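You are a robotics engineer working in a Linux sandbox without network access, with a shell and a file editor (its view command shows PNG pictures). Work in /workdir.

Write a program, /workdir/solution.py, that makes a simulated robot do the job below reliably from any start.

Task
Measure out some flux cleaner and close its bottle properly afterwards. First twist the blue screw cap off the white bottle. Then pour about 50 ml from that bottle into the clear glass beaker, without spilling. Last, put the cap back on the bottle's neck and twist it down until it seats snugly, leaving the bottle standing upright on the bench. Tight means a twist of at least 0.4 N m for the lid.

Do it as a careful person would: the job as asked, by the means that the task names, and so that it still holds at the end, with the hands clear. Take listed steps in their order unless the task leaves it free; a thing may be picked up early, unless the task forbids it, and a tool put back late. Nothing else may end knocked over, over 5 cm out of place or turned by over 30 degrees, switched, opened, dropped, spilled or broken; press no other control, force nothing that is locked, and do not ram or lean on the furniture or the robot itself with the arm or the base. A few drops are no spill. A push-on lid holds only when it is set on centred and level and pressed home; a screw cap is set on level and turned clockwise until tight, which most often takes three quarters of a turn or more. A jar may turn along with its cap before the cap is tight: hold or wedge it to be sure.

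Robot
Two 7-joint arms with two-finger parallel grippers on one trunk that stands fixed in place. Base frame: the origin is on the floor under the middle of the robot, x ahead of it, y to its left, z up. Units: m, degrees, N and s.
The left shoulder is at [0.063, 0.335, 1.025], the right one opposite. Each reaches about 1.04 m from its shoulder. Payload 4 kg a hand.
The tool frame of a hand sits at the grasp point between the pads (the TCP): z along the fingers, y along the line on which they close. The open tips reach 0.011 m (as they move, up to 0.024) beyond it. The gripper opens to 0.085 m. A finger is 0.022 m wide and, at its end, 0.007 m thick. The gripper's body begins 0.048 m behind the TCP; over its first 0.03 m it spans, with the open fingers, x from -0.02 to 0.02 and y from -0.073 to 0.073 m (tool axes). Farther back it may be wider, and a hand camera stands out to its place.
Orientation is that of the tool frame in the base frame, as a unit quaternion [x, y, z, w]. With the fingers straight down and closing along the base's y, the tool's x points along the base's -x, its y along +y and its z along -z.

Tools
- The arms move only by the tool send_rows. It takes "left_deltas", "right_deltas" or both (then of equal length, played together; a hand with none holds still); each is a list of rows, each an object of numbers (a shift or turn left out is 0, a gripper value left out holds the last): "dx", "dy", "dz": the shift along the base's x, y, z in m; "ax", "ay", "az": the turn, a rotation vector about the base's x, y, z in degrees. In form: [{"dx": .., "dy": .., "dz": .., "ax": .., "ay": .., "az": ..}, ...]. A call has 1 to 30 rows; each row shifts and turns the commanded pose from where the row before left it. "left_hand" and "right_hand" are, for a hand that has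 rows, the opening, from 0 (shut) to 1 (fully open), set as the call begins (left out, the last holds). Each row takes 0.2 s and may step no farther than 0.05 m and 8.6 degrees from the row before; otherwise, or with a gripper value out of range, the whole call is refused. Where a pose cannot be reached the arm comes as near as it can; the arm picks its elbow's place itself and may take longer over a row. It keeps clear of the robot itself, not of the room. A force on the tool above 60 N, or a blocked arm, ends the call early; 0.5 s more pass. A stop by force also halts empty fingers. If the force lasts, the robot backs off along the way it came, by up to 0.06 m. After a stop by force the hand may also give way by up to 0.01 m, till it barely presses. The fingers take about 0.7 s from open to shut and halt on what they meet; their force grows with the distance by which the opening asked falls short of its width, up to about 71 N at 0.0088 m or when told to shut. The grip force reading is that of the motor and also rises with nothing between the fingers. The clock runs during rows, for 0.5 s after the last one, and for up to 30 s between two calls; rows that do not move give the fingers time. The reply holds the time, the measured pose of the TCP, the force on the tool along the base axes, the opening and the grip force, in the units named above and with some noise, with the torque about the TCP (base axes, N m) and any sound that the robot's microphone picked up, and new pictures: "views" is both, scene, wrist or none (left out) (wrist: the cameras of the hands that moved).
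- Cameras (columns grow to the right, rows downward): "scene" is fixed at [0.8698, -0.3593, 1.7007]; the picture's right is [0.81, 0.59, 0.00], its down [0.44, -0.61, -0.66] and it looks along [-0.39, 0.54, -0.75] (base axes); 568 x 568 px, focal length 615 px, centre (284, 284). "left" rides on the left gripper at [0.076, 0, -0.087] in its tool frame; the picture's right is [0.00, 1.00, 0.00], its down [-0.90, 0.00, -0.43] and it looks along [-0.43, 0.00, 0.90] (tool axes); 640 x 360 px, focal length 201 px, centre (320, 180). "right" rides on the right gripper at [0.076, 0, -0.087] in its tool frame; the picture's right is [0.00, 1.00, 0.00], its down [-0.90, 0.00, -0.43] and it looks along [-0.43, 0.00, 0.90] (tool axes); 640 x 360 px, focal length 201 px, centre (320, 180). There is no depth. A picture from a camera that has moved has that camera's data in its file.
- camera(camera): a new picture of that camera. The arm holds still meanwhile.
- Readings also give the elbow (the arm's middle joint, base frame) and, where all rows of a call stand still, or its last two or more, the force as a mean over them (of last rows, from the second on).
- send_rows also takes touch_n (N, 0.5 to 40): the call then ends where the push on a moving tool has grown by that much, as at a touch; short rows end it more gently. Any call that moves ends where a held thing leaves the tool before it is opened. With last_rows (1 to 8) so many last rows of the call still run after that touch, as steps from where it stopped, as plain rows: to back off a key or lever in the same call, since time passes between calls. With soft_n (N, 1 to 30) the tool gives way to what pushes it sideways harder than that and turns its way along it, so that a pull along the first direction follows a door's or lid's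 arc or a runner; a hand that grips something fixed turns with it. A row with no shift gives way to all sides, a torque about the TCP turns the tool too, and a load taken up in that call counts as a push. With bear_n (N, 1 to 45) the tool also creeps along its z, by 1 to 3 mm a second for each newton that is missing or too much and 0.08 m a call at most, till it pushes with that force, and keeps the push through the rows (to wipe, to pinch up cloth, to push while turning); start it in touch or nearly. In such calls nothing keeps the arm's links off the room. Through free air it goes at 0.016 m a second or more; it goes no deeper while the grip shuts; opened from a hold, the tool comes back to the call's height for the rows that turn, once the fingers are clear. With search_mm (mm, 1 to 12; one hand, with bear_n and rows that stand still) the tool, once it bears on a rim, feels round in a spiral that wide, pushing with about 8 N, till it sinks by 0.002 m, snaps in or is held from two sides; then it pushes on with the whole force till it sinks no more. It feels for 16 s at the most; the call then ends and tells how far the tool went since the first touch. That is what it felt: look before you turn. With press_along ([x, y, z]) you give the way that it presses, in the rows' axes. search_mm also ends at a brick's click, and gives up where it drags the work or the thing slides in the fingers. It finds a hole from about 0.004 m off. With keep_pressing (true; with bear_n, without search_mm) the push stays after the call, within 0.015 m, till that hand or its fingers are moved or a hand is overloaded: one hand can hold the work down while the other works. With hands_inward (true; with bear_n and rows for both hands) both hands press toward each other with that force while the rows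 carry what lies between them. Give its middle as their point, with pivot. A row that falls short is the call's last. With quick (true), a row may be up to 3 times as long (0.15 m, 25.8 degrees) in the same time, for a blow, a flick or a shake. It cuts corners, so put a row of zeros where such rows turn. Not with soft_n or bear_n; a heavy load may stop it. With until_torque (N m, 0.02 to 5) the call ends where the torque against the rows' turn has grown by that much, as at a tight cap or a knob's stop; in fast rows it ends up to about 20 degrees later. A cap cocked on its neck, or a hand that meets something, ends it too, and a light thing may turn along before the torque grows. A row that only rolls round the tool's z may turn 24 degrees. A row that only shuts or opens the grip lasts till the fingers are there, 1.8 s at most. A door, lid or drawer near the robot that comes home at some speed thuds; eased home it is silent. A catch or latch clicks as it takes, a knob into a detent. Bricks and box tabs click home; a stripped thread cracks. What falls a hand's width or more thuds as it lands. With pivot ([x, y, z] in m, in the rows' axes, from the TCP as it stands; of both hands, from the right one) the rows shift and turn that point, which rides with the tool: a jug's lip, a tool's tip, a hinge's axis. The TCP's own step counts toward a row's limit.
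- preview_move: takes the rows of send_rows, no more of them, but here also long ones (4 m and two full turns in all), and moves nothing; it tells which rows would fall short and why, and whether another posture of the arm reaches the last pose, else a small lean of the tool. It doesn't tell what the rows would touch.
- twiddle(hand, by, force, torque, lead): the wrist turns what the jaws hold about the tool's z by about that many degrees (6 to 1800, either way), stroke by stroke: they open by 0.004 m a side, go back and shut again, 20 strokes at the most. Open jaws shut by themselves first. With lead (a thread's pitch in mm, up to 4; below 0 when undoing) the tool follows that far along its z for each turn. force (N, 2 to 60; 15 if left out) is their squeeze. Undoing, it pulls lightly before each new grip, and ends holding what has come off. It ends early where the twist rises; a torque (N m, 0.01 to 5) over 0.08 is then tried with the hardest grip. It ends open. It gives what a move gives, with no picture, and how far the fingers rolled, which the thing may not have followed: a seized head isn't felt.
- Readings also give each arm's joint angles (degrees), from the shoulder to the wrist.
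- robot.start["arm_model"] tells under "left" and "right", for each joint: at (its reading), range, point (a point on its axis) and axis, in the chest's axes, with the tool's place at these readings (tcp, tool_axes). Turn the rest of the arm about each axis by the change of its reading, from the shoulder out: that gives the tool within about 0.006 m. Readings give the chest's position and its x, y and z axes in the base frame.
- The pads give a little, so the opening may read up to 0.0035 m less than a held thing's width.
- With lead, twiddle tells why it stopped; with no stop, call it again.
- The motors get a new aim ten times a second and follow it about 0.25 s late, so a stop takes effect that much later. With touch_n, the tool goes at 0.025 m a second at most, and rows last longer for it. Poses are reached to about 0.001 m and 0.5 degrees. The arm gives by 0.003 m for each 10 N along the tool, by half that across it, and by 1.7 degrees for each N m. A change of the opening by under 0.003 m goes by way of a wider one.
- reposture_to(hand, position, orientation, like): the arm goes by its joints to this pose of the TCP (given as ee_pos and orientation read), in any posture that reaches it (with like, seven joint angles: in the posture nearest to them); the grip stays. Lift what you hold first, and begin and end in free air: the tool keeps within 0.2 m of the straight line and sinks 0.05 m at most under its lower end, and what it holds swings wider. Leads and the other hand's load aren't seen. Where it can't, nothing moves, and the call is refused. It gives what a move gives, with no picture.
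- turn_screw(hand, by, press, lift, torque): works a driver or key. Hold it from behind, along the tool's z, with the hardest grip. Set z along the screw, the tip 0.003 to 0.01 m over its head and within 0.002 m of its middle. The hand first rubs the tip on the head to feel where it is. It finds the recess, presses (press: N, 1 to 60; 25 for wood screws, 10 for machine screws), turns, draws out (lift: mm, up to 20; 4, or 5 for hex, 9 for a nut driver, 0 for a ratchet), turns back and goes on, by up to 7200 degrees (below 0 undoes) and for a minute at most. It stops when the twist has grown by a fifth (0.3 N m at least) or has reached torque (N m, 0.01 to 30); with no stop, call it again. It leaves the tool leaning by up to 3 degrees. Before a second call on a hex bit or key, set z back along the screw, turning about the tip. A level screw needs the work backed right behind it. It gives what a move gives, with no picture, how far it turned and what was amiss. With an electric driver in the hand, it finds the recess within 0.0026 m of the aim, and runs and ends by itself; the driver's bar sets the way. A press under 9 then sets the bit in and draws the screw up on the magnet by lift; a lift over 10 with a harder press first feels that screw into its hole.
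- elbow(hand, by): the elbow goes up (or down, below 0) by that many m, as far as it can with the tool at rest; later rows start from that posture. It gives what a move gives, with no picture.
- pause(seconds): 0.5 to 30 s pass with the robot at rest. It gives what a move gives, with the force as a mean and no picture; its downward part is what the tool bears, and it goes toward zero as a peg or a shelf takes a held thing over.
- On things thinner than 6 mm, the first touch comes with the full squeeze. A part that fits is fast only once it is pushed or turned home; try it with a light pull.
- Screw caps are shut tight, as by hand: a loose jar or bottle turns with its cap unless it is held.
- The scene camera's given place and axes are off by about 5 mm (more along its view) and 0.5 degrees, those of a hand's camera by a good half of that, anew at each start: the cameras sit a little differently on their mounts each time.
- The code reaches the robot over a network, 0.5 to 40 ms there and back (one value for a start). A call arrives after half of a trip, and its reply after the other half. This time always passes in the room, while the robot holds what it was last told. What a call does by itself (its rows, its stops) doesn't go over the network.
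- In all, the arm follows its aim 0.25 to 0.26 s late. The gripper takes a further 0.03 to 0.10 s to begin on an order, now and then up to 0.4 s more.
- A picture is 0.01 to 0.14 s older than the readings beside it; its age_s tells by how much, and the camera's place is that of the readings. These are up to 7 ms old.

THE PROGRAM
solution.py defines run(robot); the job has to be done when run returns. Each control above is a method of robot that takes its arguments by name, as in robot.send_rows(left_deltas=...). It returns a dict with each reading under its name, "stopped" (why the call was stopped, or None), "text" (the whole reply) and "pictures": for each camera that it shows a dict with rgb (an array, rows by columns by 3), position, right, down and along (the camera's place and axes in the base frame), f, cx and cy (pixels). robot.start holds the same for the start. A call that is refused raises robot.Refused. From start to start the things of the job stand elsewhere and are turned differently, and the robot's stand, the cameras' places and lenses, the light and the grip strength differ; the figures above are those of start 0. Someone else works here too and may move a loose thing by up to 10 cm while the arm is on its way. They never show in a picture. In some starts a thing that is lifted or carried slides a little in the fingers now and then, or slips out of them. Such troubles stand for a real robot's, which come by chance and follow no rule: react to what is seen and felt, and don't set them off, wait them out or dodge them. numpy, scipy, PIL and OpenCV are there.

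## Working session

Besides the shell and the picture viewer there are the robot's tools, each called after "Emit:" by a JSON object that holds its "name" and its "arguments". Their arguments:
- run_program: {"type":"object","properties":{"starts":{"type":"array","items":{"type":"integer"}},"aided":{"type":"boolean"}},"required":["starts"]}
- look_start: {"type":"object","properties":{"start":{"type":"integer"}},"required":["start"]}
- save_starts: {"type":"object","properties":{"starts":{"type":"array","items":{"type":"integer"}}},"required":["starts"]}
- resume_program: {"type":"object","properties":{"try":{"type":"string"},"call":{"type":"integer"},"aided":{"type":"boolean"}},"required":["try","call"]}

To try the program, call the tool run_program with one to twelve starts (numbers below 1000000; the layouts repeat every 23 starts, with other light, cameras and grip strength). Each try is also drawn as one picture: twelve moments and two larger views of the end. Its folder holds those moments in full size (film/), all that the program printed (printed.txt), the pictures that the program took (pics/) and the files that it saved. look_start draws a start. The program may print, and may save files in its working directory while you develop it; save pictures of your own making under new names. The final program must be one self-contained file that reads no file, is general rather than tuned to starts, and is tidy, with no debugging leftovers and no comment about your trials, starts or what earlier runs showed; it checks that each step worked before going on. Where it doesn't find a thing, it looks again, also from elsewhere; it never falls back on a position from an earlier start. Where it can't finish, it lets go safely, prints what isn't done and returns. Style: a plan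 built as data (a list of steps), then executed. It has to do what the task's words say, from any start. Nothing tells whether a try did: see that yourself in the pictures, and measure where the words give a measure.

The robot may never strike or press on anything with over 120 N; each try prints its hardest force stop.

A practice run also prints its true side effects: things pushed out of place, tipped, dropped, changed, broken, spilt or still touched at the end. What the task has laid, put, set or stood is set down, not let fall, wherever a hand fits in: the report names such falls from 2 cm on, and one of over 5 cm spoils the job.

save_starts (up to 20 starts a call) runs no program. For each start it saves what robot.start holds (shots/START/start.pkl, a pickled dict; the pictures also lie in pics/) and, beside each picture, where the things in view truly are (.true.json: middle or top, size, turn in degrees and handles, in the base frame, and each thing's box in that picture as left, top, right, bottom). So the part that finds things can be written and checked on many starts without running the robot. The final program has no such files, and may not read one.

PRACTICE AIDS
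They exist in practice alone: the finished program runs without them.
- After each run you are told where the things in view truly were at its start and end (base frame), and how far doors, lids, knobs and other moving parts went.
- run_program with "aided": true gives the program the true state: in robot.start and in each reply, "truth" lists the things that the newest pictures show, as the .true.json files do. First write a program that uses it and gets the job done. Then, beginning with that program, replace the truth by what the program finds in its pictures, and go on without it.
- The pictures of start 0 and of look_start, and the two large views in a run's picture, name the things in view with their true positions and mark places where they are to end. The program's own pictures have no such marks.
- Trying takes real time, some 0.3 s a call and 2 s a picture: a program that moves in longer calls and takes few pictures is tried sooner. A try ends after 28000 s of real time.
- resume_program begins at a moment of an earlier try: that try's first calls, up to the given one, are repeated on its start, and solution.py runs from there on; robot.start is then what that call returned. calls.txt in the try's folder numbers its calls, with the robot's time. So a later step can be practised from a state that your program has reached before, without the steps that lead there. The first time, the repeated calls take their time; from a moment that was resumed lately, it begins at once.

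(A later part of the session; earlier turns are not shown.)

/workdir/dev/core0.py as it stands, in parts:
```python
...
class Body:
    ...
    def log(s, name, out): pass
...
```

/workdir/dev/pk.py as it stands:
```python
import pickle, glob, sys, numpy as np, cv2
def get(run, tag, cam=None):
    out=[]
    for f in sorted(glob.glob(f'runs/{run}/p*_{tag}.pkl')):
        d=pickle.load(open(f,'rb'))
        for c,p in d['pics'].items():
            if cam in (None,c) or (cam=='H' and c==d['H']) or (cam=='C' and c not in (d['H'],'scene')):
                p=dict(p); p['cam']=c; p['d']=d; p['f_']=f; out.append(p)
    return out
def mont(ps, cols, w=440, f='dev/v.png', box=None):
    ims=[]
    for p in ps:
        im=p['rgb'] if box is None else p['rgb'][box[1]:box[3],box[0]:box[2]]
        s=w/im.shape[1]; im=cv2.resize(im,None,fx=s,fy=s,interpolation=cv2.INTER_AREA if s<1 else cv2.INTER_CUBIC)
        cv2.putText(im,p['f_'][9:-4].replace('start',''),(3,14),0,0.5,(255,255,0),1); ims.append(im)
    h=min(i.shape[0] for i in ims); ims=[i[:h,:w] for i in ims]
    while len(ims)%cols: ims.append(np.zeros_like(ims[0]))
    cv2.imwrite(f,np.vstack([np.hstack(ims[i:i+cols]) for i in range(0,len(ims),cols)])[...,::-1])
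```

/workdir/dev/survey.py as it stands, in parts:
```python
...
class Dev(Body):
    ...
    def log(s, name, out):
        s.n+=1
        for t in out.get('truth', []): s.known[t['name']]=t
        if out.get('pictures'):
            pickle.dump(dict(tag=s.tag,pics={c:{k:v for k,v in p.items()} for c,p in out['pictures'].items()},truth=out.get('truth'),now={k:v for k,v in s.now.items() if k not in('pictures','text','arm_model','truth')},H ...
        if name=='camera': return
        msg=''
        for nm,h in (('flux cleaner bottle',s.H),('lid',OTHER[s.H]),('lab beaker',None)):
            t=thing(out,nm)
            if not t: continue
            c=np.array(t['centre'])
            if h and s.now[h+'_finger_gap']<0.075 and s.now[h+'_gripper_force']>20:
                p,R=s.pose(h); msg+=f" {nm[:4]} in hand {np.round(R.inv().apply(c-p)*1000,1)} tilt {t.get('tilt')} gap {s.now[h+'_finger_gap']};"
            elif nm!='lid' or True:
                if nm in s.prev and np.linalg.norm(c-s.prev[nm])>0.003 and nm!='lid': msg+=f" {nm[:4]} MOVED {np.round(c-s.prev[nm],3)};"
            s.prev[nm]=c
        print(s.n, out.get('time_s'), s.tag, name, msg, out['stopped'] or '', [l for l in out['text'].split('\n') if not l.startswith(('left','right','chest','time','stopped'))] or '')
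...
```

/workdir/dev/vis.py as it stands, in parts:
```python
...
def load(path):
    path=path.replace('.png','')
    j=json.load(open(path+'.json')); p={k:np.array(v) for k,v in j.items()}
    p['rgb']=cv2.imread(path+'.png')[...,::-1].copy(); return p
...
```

View /workdir/dev/v.png

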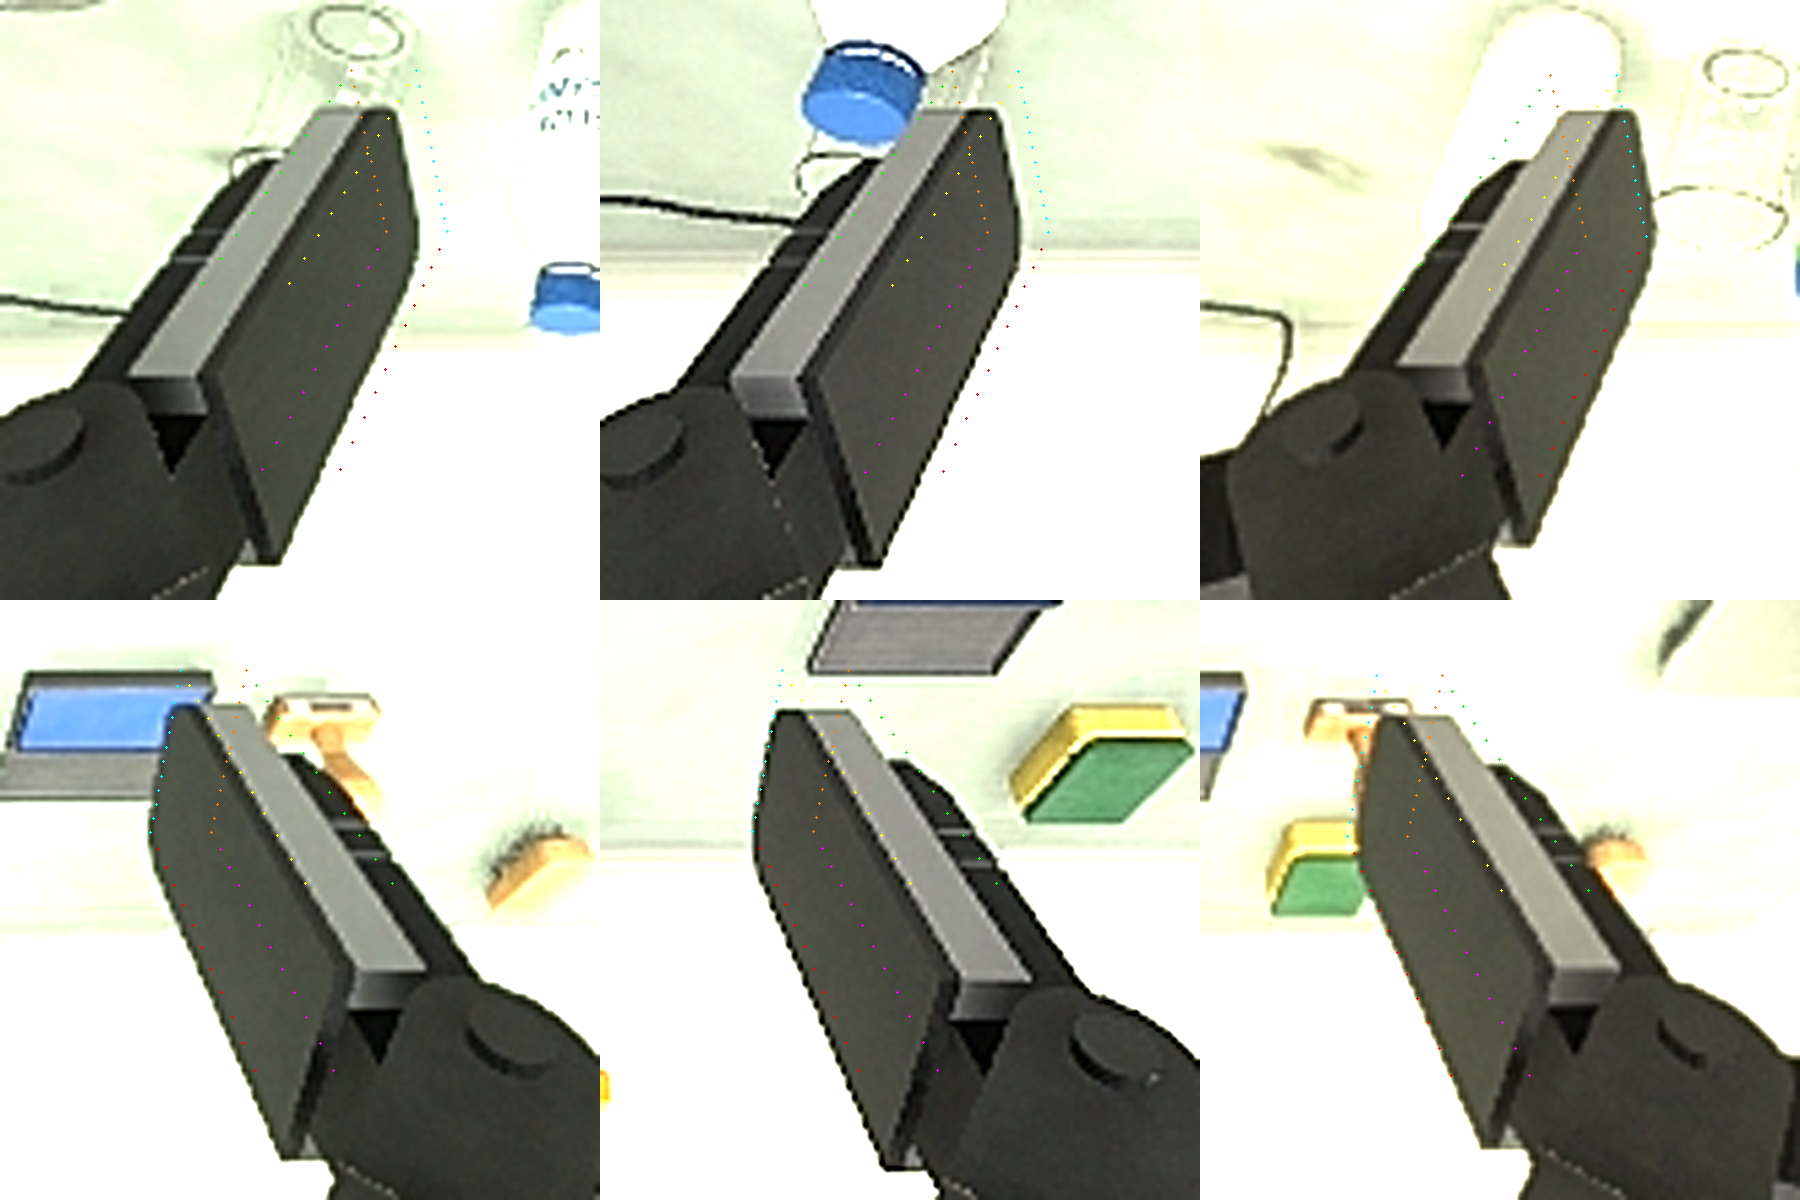

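```bash
cd /workdir; cat > dev/eng.py <<'E'
import numpy as np, cv2
from scipy.spatial.transform import Rotation as Rot
UP = np.array([0.0, 0.0, 1.0])
def unit(v): return v / np.linalg.norm(v, axis=-1, keepdims=True)

class View:
    def __init__(self, picture, place=None, axes=None):
        self.place = np.array(picture['position']) if place is None else place
        self.axes = np.array([picture['right'], picture['down'], picture['along']]) if axes is None else axes
        self.f, self.centre = picture['f'], np.array([picture['cx'], picture['cy']]) - 0.5
        self.rgb = rgb = picture['rgb'].astype(np.float32)
        light = rgb.mean(2)
        lit = rgb[light >= np.median(light)]
        white = np.median(lit, axis=0)
        self.layers = {'grey': np.log(light / white.mean() + 0.12),
                       'blue': (rgb[..., 2] / white[2] - rgb[..., 0] / white[0]),
                       'tint': np.log((rgb[..., 2] + 8) / (rgb[..., 1] / 2 + rgb[..., 0] / 2 + 8))}
        self.soft = {}
    def pixels(self, points):
        local = (points - self.place) @ self.axes.T
        return self.centre + self.f * local[..., :2] / np.maximum(local[..., 2:], 1e-3)
    def read(self, layer, uv, blur):
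        if (layer, blur) not in self.soft:
            self.soft[layer, blur] = cv2.GaussianBlur(self.layers[layer], (0, 0), blur)
        flat = uv.reshape(len(uv), -1, 2).astype(np.float32)
        return cv2.remap(self.soft[layer, blur], flat, None, cv2.INTER_LINEAR, borderMode=cv2.BORDER_REPLICATE).reshape(uv.shape[:-1])
    def across(self, layer, line, width):
        uv = self.pixels(line)
        middle, step = (uv[:, 1:] + uv[:, :-1]) / 2, uv[:, 1:] - uv[:, :-1]
        normal = step[..., ::-1] * [1, -1] / (np.linalg.norm(step, axis=-1, keepdims=True) + 1e-9)
        return [self.read(layer, middle + k * width * normal, 0.6 * width) for k in (1, 0, -1)]
    def step(self, layer, line, width):
        inner, _, outer = self.across(layer, line, width)
        return inner - outer

class Lathe:
    def __init__(self, foot, axis, eye):
        self.foot, self.axis = foot[:, None], axis[:, None]
        towards = eye - self.foot
        self.height = (towards * self.axis).sum(-1, keepdims=True)
        level = towards - self.height * self.axis
        self.range = np.linalg.norm(level, axis=-1, keepdims=True)
        self.front = level / self.range
        self.right = np.cross(self.axis, self.front)
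    def arc(self, h, r, start, end, n):
        a = np.radians(np.linspace(start, end, n + 1))[:, None]
        return self.foot + h * self.axis + r * (np.cos(a) * np.sign(self.height - h) * self.front + np.sin(a) * self.right)
    def flanks(self, h0, r0, h1, r1, n):
        h, r = np.linspace(h0, h1, n + 1)[:, None], np.linspace(r0, r1, n + 1)[:, None]
        c = np.clip((r + (r1 - r0) / (h1 - h0) * (self.height - h)) / self.range, -1, 1)
        middle, aside = self.foot + h * self.axis + r * c * self.front, r * np.sqrt(1 - c * c) * self.right
        return middle + aside, (middle - aside)[:, ::-1]

def search(score, guess, spread, widths, first=1500):
    rng = np.random.default_rng(0)
    guess, spread = np.asarray(guess, float), np.asarray(spread, float)
    pool = np.vstack([guess, guess + spread * rng.uniform(-1, 1, (first, len(spread)))])
    for width in widths:
        marks = score(pool, width)
        for _ in range(7):
            keep = np.argsort(-marks)[:30]
            pool, marks = pool[keep], marks[keep]
            a, b, c = pool[rng.integers(30, size=(3, 200))]
            young = a + 0.8 * (b - c) + 0.008 * width * spread * rng.normal(size=a.shape) * rng.random((200, 1))
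            young = np.clip(young, guess - spread, guess + spread)
            pool, marks = np.vstack([pool, young]), np.r_[marks, score(young, width)]
    return pool[marks.argmax()], marks.max()

def pad_lines(gap, tip=0.0065, half=0.011):
    y = gap / 2
    one = [np.linspace([-half, y, -0.024], [-half, y, tip - 0.003], 15), np.linspace([-half + 0.003, y, tip], [half - 0.004, y, tip], 9),
           np.linspace([half - 0.0012, y + 0.001, tip - 0.0008], [half - 0.0012, y + 0.006, tip - 0.0008], 6)]
    return [l[::-1] for l in one] + [l * [1, -1, 1] for l in one]
def mount(picture, pose, gap, **k):
    p, R = pose
    place = R.inv().apply(picture['position'] - p); axes = R.inv().apply([picture['right'], picture['down'], picture['along']])
    view = View(picture, place, axes); lines = pad_lines(gap, **k)
    def score(q, w):
        return np.hstack([np.tanh(-view.step('grey', l - q[:, None], w) / 1.5) for l in lines]).mean(1)
    return search(score, [0, 0, 0], [0.008] * 3, (3, 1.5, 1), 400) + (view,)
E
cat > dev/t2.py <<'E'
import sys,time,pickle; sys.path.insert(0,'dev')
from eng import *
from pk import *
out=[];ims=[]
t=time.time()
for s in range(40):
    d=pickle.load(open(f'shots/{s}/start.pkl','rb'))
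    for h in ('left','right'):
        q,m,v=mount(d['pictures'][h],(np.array(d[h+'_ee_pos']),Rot.from_quat(d[h+'_orientation'])),0.085)
        out.append(np.r_[q*1000,m])
        if s<3:
            im=cv2.resize(np.clip(v.rgb[195:315,170:470]*2,0,255).astype(np.uint8),None,fx=3,fy=3,interpolation=cv2.INTER_CUBIC)
            for l in pad_lines(0.085):
                for u in v.pixels(l-q): cv2.circle(im,(int((u[0]+.5-170)*3),int((u[1]+.5-195)*3)),1,(255,0,0),-1)
            ims.append(im)
out=np.array(out); print(time.time()-t, out.mean(0),out.std(0),out.min(0),out.max(0)); print(out[:12].round(2))
cv2.imwrite('dev/v.png',np.vstack([np.hstack(ims[i:i+2]) for i in (0,2,4)])[...,::-1])
E
python dev/t2.py
```

```text
5.54522967338562 [-0.18487323 -0.12964716 -2.87147968  0.42239464] [2.23457566 1.96296561 2.96507407 0.06079973] [-4.3198241  -6.16488494 -8.          0.29649293] [4.50342841 5.936824   8.         0.56423235]
[[ 1.83 -1.05 -8.    0.44]
 [ 2.22 -0.75 -5.24  0.36]
 [ 1.85 -1.24 -4.78  0.46]
 [ 0.11  1.99 -0.82  0.47]
 [-0.44 -0.44 -8.    0.32]
 [ 0.93 -0.01 -5.37  0.31]
 [ 0.14 -2.34 -6.23  0.4 ]
 [ 2.56 -6.16 -7.39  0.4 ]
 [ 0.71  1.49 -6.07  0.54]
 [-4.29 -3.61  1.87  0.35]
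 [ 0.17  1.57 -0.91  0.56]
 [ 1.98  0.15 -2.51  0.38]]
```

View /workdir/dev/v.png

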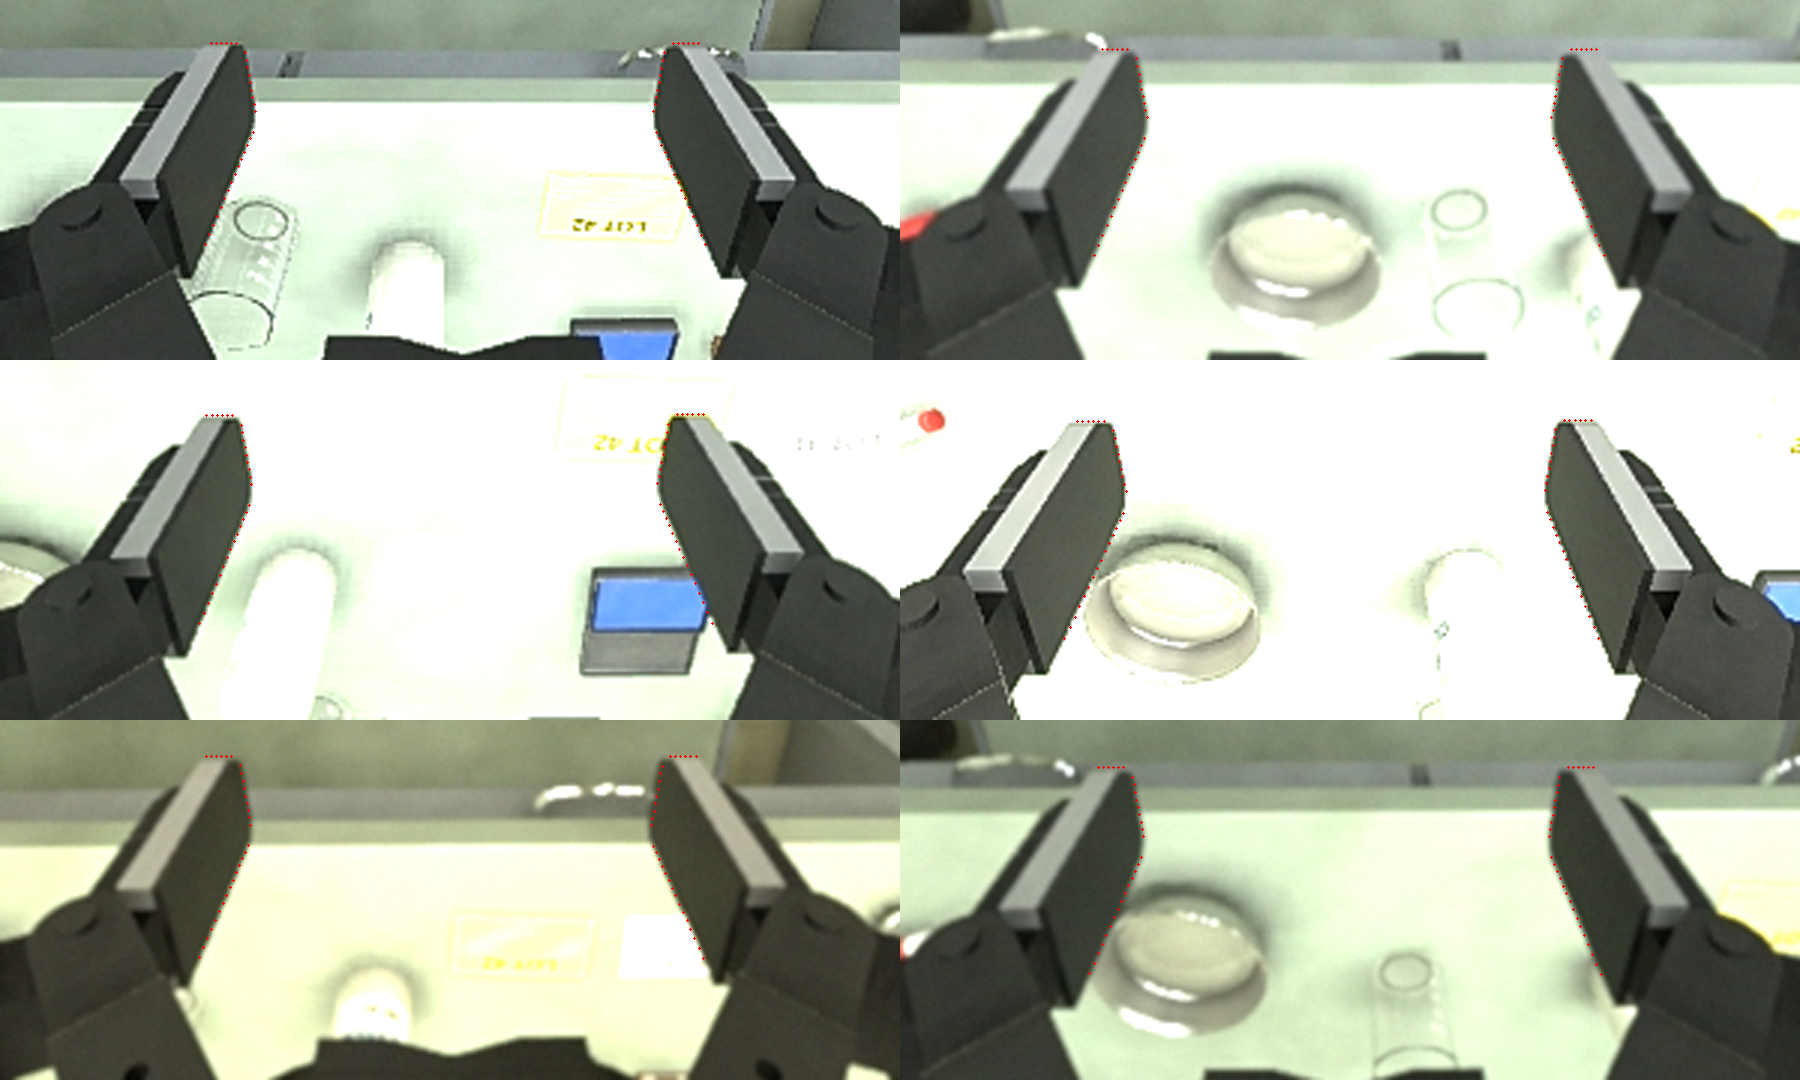

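```bash
cd /workdir; python - <<'E'
import re
s=open('dev/eng.py').read()
s=s.replace("np.log(light / white.mean() + 0.12)","light / white.mean()")
s=s.replace("""def pad_lines(gap, tip=0.0065, half=0.011):
    y = gap / 2
    one = [np.linspace([-half, y, -0.024], [-half, y, tip - 0.003], 15), np.linspace([-half + 0.003, y, tip], [half - 0.004, y, tip], 9),
           np.linspace([half - 0.0012, y + 0.001, tip - 0.0008], [half - 0.0012, y + 0.006, tip - 0.0008], 6)]""",
"""def pad_lines(gap, tip=0.0095, half=0.011, ch=0.002, base=-0.0275):
    y = gap / 2
    one = [np.linspace([-half, y, -0.024], [-half, y, tip - 0.003], 15), np.linspace([-half + 0.003, y, tip], [half - 0.004, y, tip], 9),
           np.linspace([half - ch, y + 0.001, tip - ch/2], [half - ch, y + 0.005, tip - ch/2], 6)]""")
s=s.replace("np.tanh(-view.step('grey', l - q[:, None], w) / 1.5)","np.tanh(-view.step('grey', l - q[:, None], w) / 0.6)").replace("[0.008] * 3, (3, 1.5, 1)","[0.011] * 3, (3, 1.5, 1)")
open('dev/eng.py','w').write(s)
E
cat > dev/t2.py <<'E'
import sys,time,pickle; sys.path.insert(0,'dev')
from eng import *
from pk import *
from multiprocessing import Pool
np.set_printoptions(suppress=True,linewidth=200,precision=2)
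def f(a):
    s,k=a; d=pickle.load(open(f'shots/{s}/start.pkl','rb')); o=[]
    for h in ('left','right'):
        q,m,v=mount(d['pictures'][h],(np.array(d[h+'_ee_pos']),Rot.from_quat(d[h+'_orientation'])),0.085,**k)
        o.append(np.r_[q*1000,m*10])
    return o
import os; print(os.cpu_count())
with Pool() as P:
    for k in [dict(tip=t,ch=c) for t in (0.008,0.0095,0.011) for c in (0.001,0.002,0.003)]:
        out=np.vstack(P.map(f,[(s,k) for s in range(40)])); print(k,out.mean(0),out.std(0))
E
OMP_NUM_THREADS=1 python dev/t2.py
```

```text
2
{'tip': 0.008, 'ch': 0.001} [ 0.12 -0.12 -1.51  6.37] [2.24 1.95 3.19 0.72]
{'tip': 0.008, 'ch': 0.002} [ 0.05 -0.12 -1.79  6.62] [2.23 1.96 3.11 0.76]
{'tip': 0.008, 'ch': 0.003} [-0.19 -0.12 -1.98  6.57] [2.22 1.96 3.03 0.65]
{'tip': 0.0095, 'ch': 0.001} [ 0.12 -0.12 -0.    6.37] [2.25 1.96 3.15 0.72]
{'tip': 0.0095, 'ch': 0.002} [ 0.05 -0.12 -0.28  6.62] [2.22 1.96 3.12 0.76]
{'tip': 0.0095, 'ch': 0.003} [-0.17 -0.12 -0.48  6.57] [2.22 1.96 3.04 0.64]
{'tip': 0.011, 'ch': 0.001} [ 0.1  -0.12  1.47  6.34] [2.26 1.96 3.09 0.71]
{'tip': 0.011, 'ch': 0.002} [ 0.05 -0.11  1.2   6.6 ] [2.21 1.96 3.06 0.74]
{'tip': 0.011, 'ch': 0.003} [-0.17 -0.12  1.    6.56] [2.23 1.96 3.03 0.64]
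```

```bash
cd /workdir; sed -i 's/tip=0.0095, half=0.011, ch=0.002,/tip=0.0098, half=0.011, ch=0.0022,/' dev/eng.py; cat > dev/t3.py <<'E'
import sys,time,pickle; sys.path.insert(0,'dev')
from eng import *
from pk import *
np.set_printoptions(suppress=True,linewidth=200,precision=2)
RUNS=[f'008_start{i}' for i in (1,2,3,4,5,6,7,8,9,10,11,16)]
def pose(p): n=p['d']['now']; h=p['cam']; return np.array(n[h+'_ee_pos']),Rot.from_quat(n[h+'_orientation'])
def tr(p,name):
    for t in p['d']['truth']:
        if t['name']==name: return t
CAL={}
if __name__=='__main__':
  for r in RUNS:
    for h in ('left','right'):
        ps=get(r,'',h)+get(r,'survey',h)+get(r,'stand',h)[:1]+get(r,'pre',h)[:1]
        Q=[mount(p,pose(p),0.085) for p in ps]
        print(r,h,*[q[0]*1000 for q in Q])
        v=Q[1][2]; CAL[r,h]=(v.place+Q[1][0],v.axes, Q[1][0])
  pickle.dump(CAL,open('dev/cal.pkl','wb'))
E
python dev/t3.py
```

```text
008_start1 left [ 1.51 -1.32 -2.34] [ 1.62 -1.25 -2.56] [ 1.34 -1.16 -2.39] [ 1.09 -1.09 -3.03]
008_start1 right [-0.26  1.96  1.68] [0.15 2.06 1.86]
008_start2 left [ 0.46 -0.31 -5.86] [ 0.28 -0.09 -6.24] [-0.07  0.06 -6.61] [-0.44  0.04 -6.7 ]
008_start2 right [ 1.32 -0.03 -2.42] [ 1.72  0.09 -3.27]
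008_start3 left [ 0.56 -2.34 -2.62] [ 1.03 -2.2  -2.59]
008_start3 right [ 2.63 -6.12 -4.13] [ 2.63 -6.28 -4.45] [ 1.73 -3.62 -5.37] [ 1.38 -3.46 -5.58]
008_start4 left [ 0.4   1.47 -2.8 ] [ 0.75  1.49 -2.5 ]
008_start4 right [-4.12 -3.6   4.34] [-3.63 -3.38  4.67] [-4.66 -1.92  3.74] [-4.16 -1.6   3.81]
008_start5 left [-0.3   1.5   1.87] [0.03 1.56 1.53]
008_start5 right [ 2.07  0.11 -0.22] [ 2.38  0.02 -0.85] [ 0.11 -1.07 -1.49] [ 0.18 -1.08 -1.97]
008_start6 left [-0.09  1.7   1.81] [-0.39  1.58  1.61] [-1.26  1.56  0.96] [-1.25  1.69  0.56]
008_start6 right [ 0.23 -1.33  2.64] [ 0.49 -1.41  2.28]
008_start7 left [-0.36 -0.28  2.18] [-0.21 -0.13  2.  ] [-1.24 -0.05  1.44] [-1.06 -0.01  1.28]
008_start7 right [ 0.48 -0.04 -1.59] [ 0.93 -0.03 -1.83]
008_start8 left [0.28 0.8  0.74] [0.29 0.66 0.17] [-0.04  0.87  0.16] [-0.15  0.56 -0.26]
008_start8 right [-0.47  1.1  -0.61] [ 0.23  1.43 -0.19]
008_start9 left [-2.07 -0.09 -1.64] [-2.07 -0.29 -0.87]
008_start9 right [ 0.38  0.76 -2.18] [ 0.76  0.78 -1.99] [ 0.04 -0.85 -2.06] [-0.06 -1.05 -2.17]
008_start10 left [ 2.81 -0.78 -2.62] [ 2.63 -0.94 -2.49]
008_start10 right [-0.1  -1.03 -6.27] [-0.01 -1.12 -5.57] [-0.24  0.84 -7.07] [-0.26  0.64 -7.09]
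008_start11 left [-0.95  0.09  3.07] [-0.78 -0.13  3.02]
008_start11 right [-1.96 -1.44  1.64] [-1.73 -1.39  2.24] [-1.14 -1.65  1.8 ] [-1.7  -1.58  2.18]
008_start16 left [-1.25  2.16  1.83] [-1.28  2.14  1.85]
008_start16 right [-4.23  1.2   3.1 ] [-4.17  1.57  3.26] [-4.34  0.28  3.54] [-4.45  0.11  3.28]
```

```bash
cd /workdir; cat > dev/t4.py <<'E'
import sys; sys.path.insert(0,'dev')
from t3 import *
for r,h in (('008_start3','right'),('008_start10','right'),('008_start5','right'),('008_start6','left')):
    ps=get(r,'',h)+get(r,'survey',h)+get(r,'stand',h)[:1]+get(r,'pre',h)[:1]+get(r,'end',h)
    for p in ps:
        q,m,v=mount(p,pose(p),0.085)
        print(r,h,p['d']['tag'].ljust(7),v.place*1000,(v.place+q)*1000,v.axes[2]*100,v.axes[0]*100,round(m,2),p['d']['now'][h+'_finger_gap'])
E
python dev/t4.py
```

```text
008_start3 right         [ 76.6   1.1 -87.9] [ 79.23  -5.02 -92.03] [-43.06   0.    90.25] [  0.01 100.     0.  ] 0.61 0.0849
008_start3 right survey  [ 76.36   1.04 -87.82] [ 78.99  -5.25 -92.26] [-43.15   0.16  90.21] [  0.15 100.    -0.11] 0.67 0.0849
008_start3 right stand   [ 77.29  -1.32 -86.89] [ 79.02  -4.93 -92.27] [-42.99  -0.04  90.29] [ -0.07 100.     0.01] 0.61 0.0849
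008_start3 right pre     [ 77.49  -1.5  -86.87] [ 78.87  -4.97 -92.45] [-42.9   -0.04  90.34] [ 0.02 99.99  0.05] 0.63 0.0849
008_start10 right         [ 77.1   0.4 -87.5] [ 77.    -0.63 -93.77] [-43.02   0.09  90.28] [  0.14 100.    -0.03] 0.63 0.0851
008_start10 right survey  [ 76.99   0.53 -88.23] [ 76.97  -0.59 -93.79] [-43.15   0.06  90.21] [  0.06 100.    -0.05] 0.73 0.0851
008_start10 right stand   [ 77.27  -1.08 -87.04] [ 77.02  -0.25 -94.12] [-42.98  -0.22  90.29] [  0.03 100.01   0.25] 0.62 0.0851
008_start10 right pre     [ 77.26  -0.72 -86.93] [ 77.    -0.07 -94.02] [-43.04  -0.31  90.27] [ -0.08 100.     0.29] 0.61 0.0851
008_start5 right         [ 75.7  -0.7 -87.8] [ 77.77  -0.59 -88.02] [-43.12   0.06  90.22] [ -0.02 100.    -0.08] 0.63 0.085
008_start5 right survey  [ 75.53  -0.59 -86.94] [ 77.91  -0.56 -87.79] [-43.26   0.03  90.16] [  0.   100.    -0.04] 0.64 0.085
008_start5 right stand   [ 77.58   0.77 -86.57] [ 77.69  -0.3  -88.05] [-42.96  -0.11  90.31] [ -0.07 100.     0.1 ] 0.51 0.085
008_start5 right pre     [ 77.45   0.78 -86.21] [ 77.63  -0.3  -88.19] [-42.86  -0.12  90.35] [ -0.05 100.01   0.11] 0.51 0.085
008_start6 left         [ 75.9   0.2 -87.2] [ 75.81   1.9  -85.39] [-43.08  -0.15  90.24] [ -0.13 100.     0.1 ] 0.74 0.0852
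008_start6 left survey  [ 75.87   0.42 -87.41] [ 75.48   2.   -85.8 ] [-42.99  -0.2   90.29] [ -0.13 100.     0.17] 0.74 0.0852
008_start6 left stand   [ 76.91  -0.02 -86.71] [ 75.64   1.55 -85.75] [-42.85   0.19  90.35] [-0.06 99.99 -0.24] 0.58 0.0852
008_start6 left pre     [ 76.83   0.1  -86.56] [ 75.58   1.79 -86.  ] [-42.95  -0.04  90.3 ] [ -0.03 100.     0.04] 0.67 0.0852
008_start6 left end     [ 76.98  -0.18 -86.33] [ 75.97   1.65 -86.35] [-42.91   0.02  90.33] [  0.06 100.01   0.02] 0.58 0.0846
```

```bash
cd /workdir; cat >> dev/eng.py <<'E'

D = dict(ringlo=(0.1492, 0.0166), ringhi=(0.1507, 0.0135), captop=(0.171, 0.016), capr=0.0168, caplo=(0.155, 0.0165), sh=(0.127, 0.0305, 0.143, 0.0185), bodyr=0.034, mouth=(0.168, 0.0125), neckr=0.0135)
def cap_edges(L, D=D, h0=0.0):
    return [('blue', 1, L.arc(D['captop'][0] + h0, D['captop'][1], 110, 250, 14)), ('blue', 1, L.arc(D['caplo'][0] + h0, D['caplo'][1], -40, 40, 8)),
            *[('blue', 1, l) for l in L.flanks(0.1565 + h0, D['capr'], 0.169 + h0, D['capr'], 8)]]
def body_edges(L, D=D):
    return [('blue', 1, L.arc(*D['ringlo'], -80, 80, 20)),
            *[('grey', 1, l) for l in L.flanks(*D['sh'], 8) + L.flanks(0.09, D['bodyr'], 0.118, D['bodyr'], 10)]]
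def neck_edges(L, D=D):
    return [('blue', -1, L.arc(*D['ringhi'], -70, 70, 16)), ('grey', -1, L.arc(*D['mouth'], 0, 360, 24)),
            *[('grey', 1, l) for l in L.flanks(0.155, D['neckr'], 0.166, D['neckr'], 4)]]
def contrasts(view, edges, w):
    return [np.tanh(sign * view.step(layer, line, w) / (0.6 if layer == 'blue' else 0.4)) for layer, sign, line in edges]
def draw(view, edges, box, s=3, gain=1.0):
    im = cv2.resize(np.clip(view.rgb[box[1]:box[3], box[0]:box[2]] * gain, 0, 255).astype(np.uint8), None, fx=s, fy=s, interpolation=cv2.INTER_CUBIC)
    for e in edges:
        for u in view.pixels(e[-1])[0]: cv2.circle(im, (int((u[0] + .5 - box[0]) * s), int((u[1] + .5 - box[1]) * s)), 1, (255, 0, 0), -1)
    return im
def tile(ims, cols):
    ims = list(ims)
    while len(ims) % cols: ims.append(np.zeros_like(ims[0]))
    cv2.imwrite('dev/v.png', np.vstack([np.hstack(ims[i:i + cols]) for i in range(0, len(ims), cols)])[..., ::-1])
E
cat > dev/t5.py <<'E'
import sys; sys.path.insert(0,'dev')
from t3 import *
from scipy.optimize import minimize
CAL=pickle.load(open('dev/cal.pkl','rb'))
data=[]
for r in RUNS:
    for tag in ('stand','pre','at'):
        p=get(r,tag,'H')[0]; P,R=pose(p); place,axes,_=CAL[r,p['cam']]
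        A=np.array([p['right'],p['down'],p['along']])
        v=View(p,P+R.apply(place),A); B=np.r_[tr(p,'flux cleaner bottle')['centre'][:2],0.9]
        alt=p['position']+R.apply(place-[0.076,0,-0.087])
        data.append([r,tag,v,B,alt-v.place,B.copy()])
def edges(v,q,D):
    L=Lathe(q,np.tile(UP,(len(q),1)),v.place); return cap_edges(L,D)+body_edges(L,D)
def sc(v,q,w,D): return np.hstack(contrasts(v,edges(v,q,D),w)).mean(1)
keys=['ringlo','captop','capr','caplo','sh','bodyr']
for it in range(3):
    for d in data:
        d[5],m=search(lambda q,w:sc(d[2],q,w,D),d[3],[0.008]*3,(2,1),200)
    for k in keys:
        if k=='bodyr': continue
        x0=np.atleast_1d(D[k]).astype(float); free=[1,3] if k=='sh' else ([0] if k in('caplo','captop','capr') else [0,1])
        def f(x):
            y=x0.copy(); y[free]+=x/1000; E=dict(D); E[k]=tuple(y) if len(y)>1 else y[0]
            return -np.mean([sc(d[2],d[5][None],1,E)[0] for d in data if d[1]!='stand'])
        o=minimize(f,np.zeros(len(free)),method='Nelder-Mead',options=dict(initial_simplex=np.vstack([np.zeros(len(free)),0.7*np.eye(len(free))]),xatol=0.03,fatol=1e-4))
        x0[free]+=o.x/1000; D[k]=tuple(x0.round(5)) if len(x0)>1 else x0[0].round(5)
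    print({k:np.round(np.array(D[k])*1000,2) for k in keys},o.fun)
for tag in ('stand','pre','at'):
    e=np.array([d[5]-d[3] for d in data if d[1]==tag])*1000; a=np.array([d[4] for d in data if d[1]==tag])*1000
    print(tag,'tcp-based',e.mean(0),e.std(0),'camera-based',(e+a).mean(0),(e+a).std(0))
tile([draw(d[2],edges(d[2],d[5][None],D),(220,20,420,290)) for d in data if d[1]=='at'][:6],3)
E
python dev/t5.py
```

```text
{'ringlo': array([149.56,  16.52]), 'captop': array([170.91,  16.  ]), 'capr': np.float64(16.87), 'caplo': array([154.87,  16.5 ]), 'sh': array([127.  ,  27.64, 143.  ,  17.18]), 'bodyr': np.float64(34.0)} -0.3074171245098114
{'ringlo': array([149.72,  16.53]), 'captop': array([170.8,  16. ]), 'capr': np.float64(16.87), 'caplo': array([154.89,  16.5 ]), 'sh': array([127.  ,  27.64, 143.  ,  17.13]), 'bodyr': np.float64(34.0)} -0.3333066701889038
{'ringlo': array([149.73,  16.47]), 'captop': array([170.76,  16.  ]), 'capr': np.float64(16.8), 'caplo': array([154.93,  16.5 ]), 'sh': array([127.  ,  27.62, 143.  ,  17.1 ]), 'bodyr': np.float64(34.0)} -0.3345411717891693
stand tcp-based [ 3.95  1.22 -3.48] [3.27 2.95 2.81] camera-based [ 3.93  1.28 -2.32] [3.43 3.   2.72]
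pre tcp-based [ 0.04 -0.25 -0.18] [1.55 1.14 0.69] camera-based [ 0.12 -0.2   0.94] [1.63 1.46 0.8 ]
at tcp-based [-0.33 -0.15  0.11] [0.54 0.23 0.29] camera-based [-0.36 -0.1   1.25] [0.86 0.75 0.44]
```

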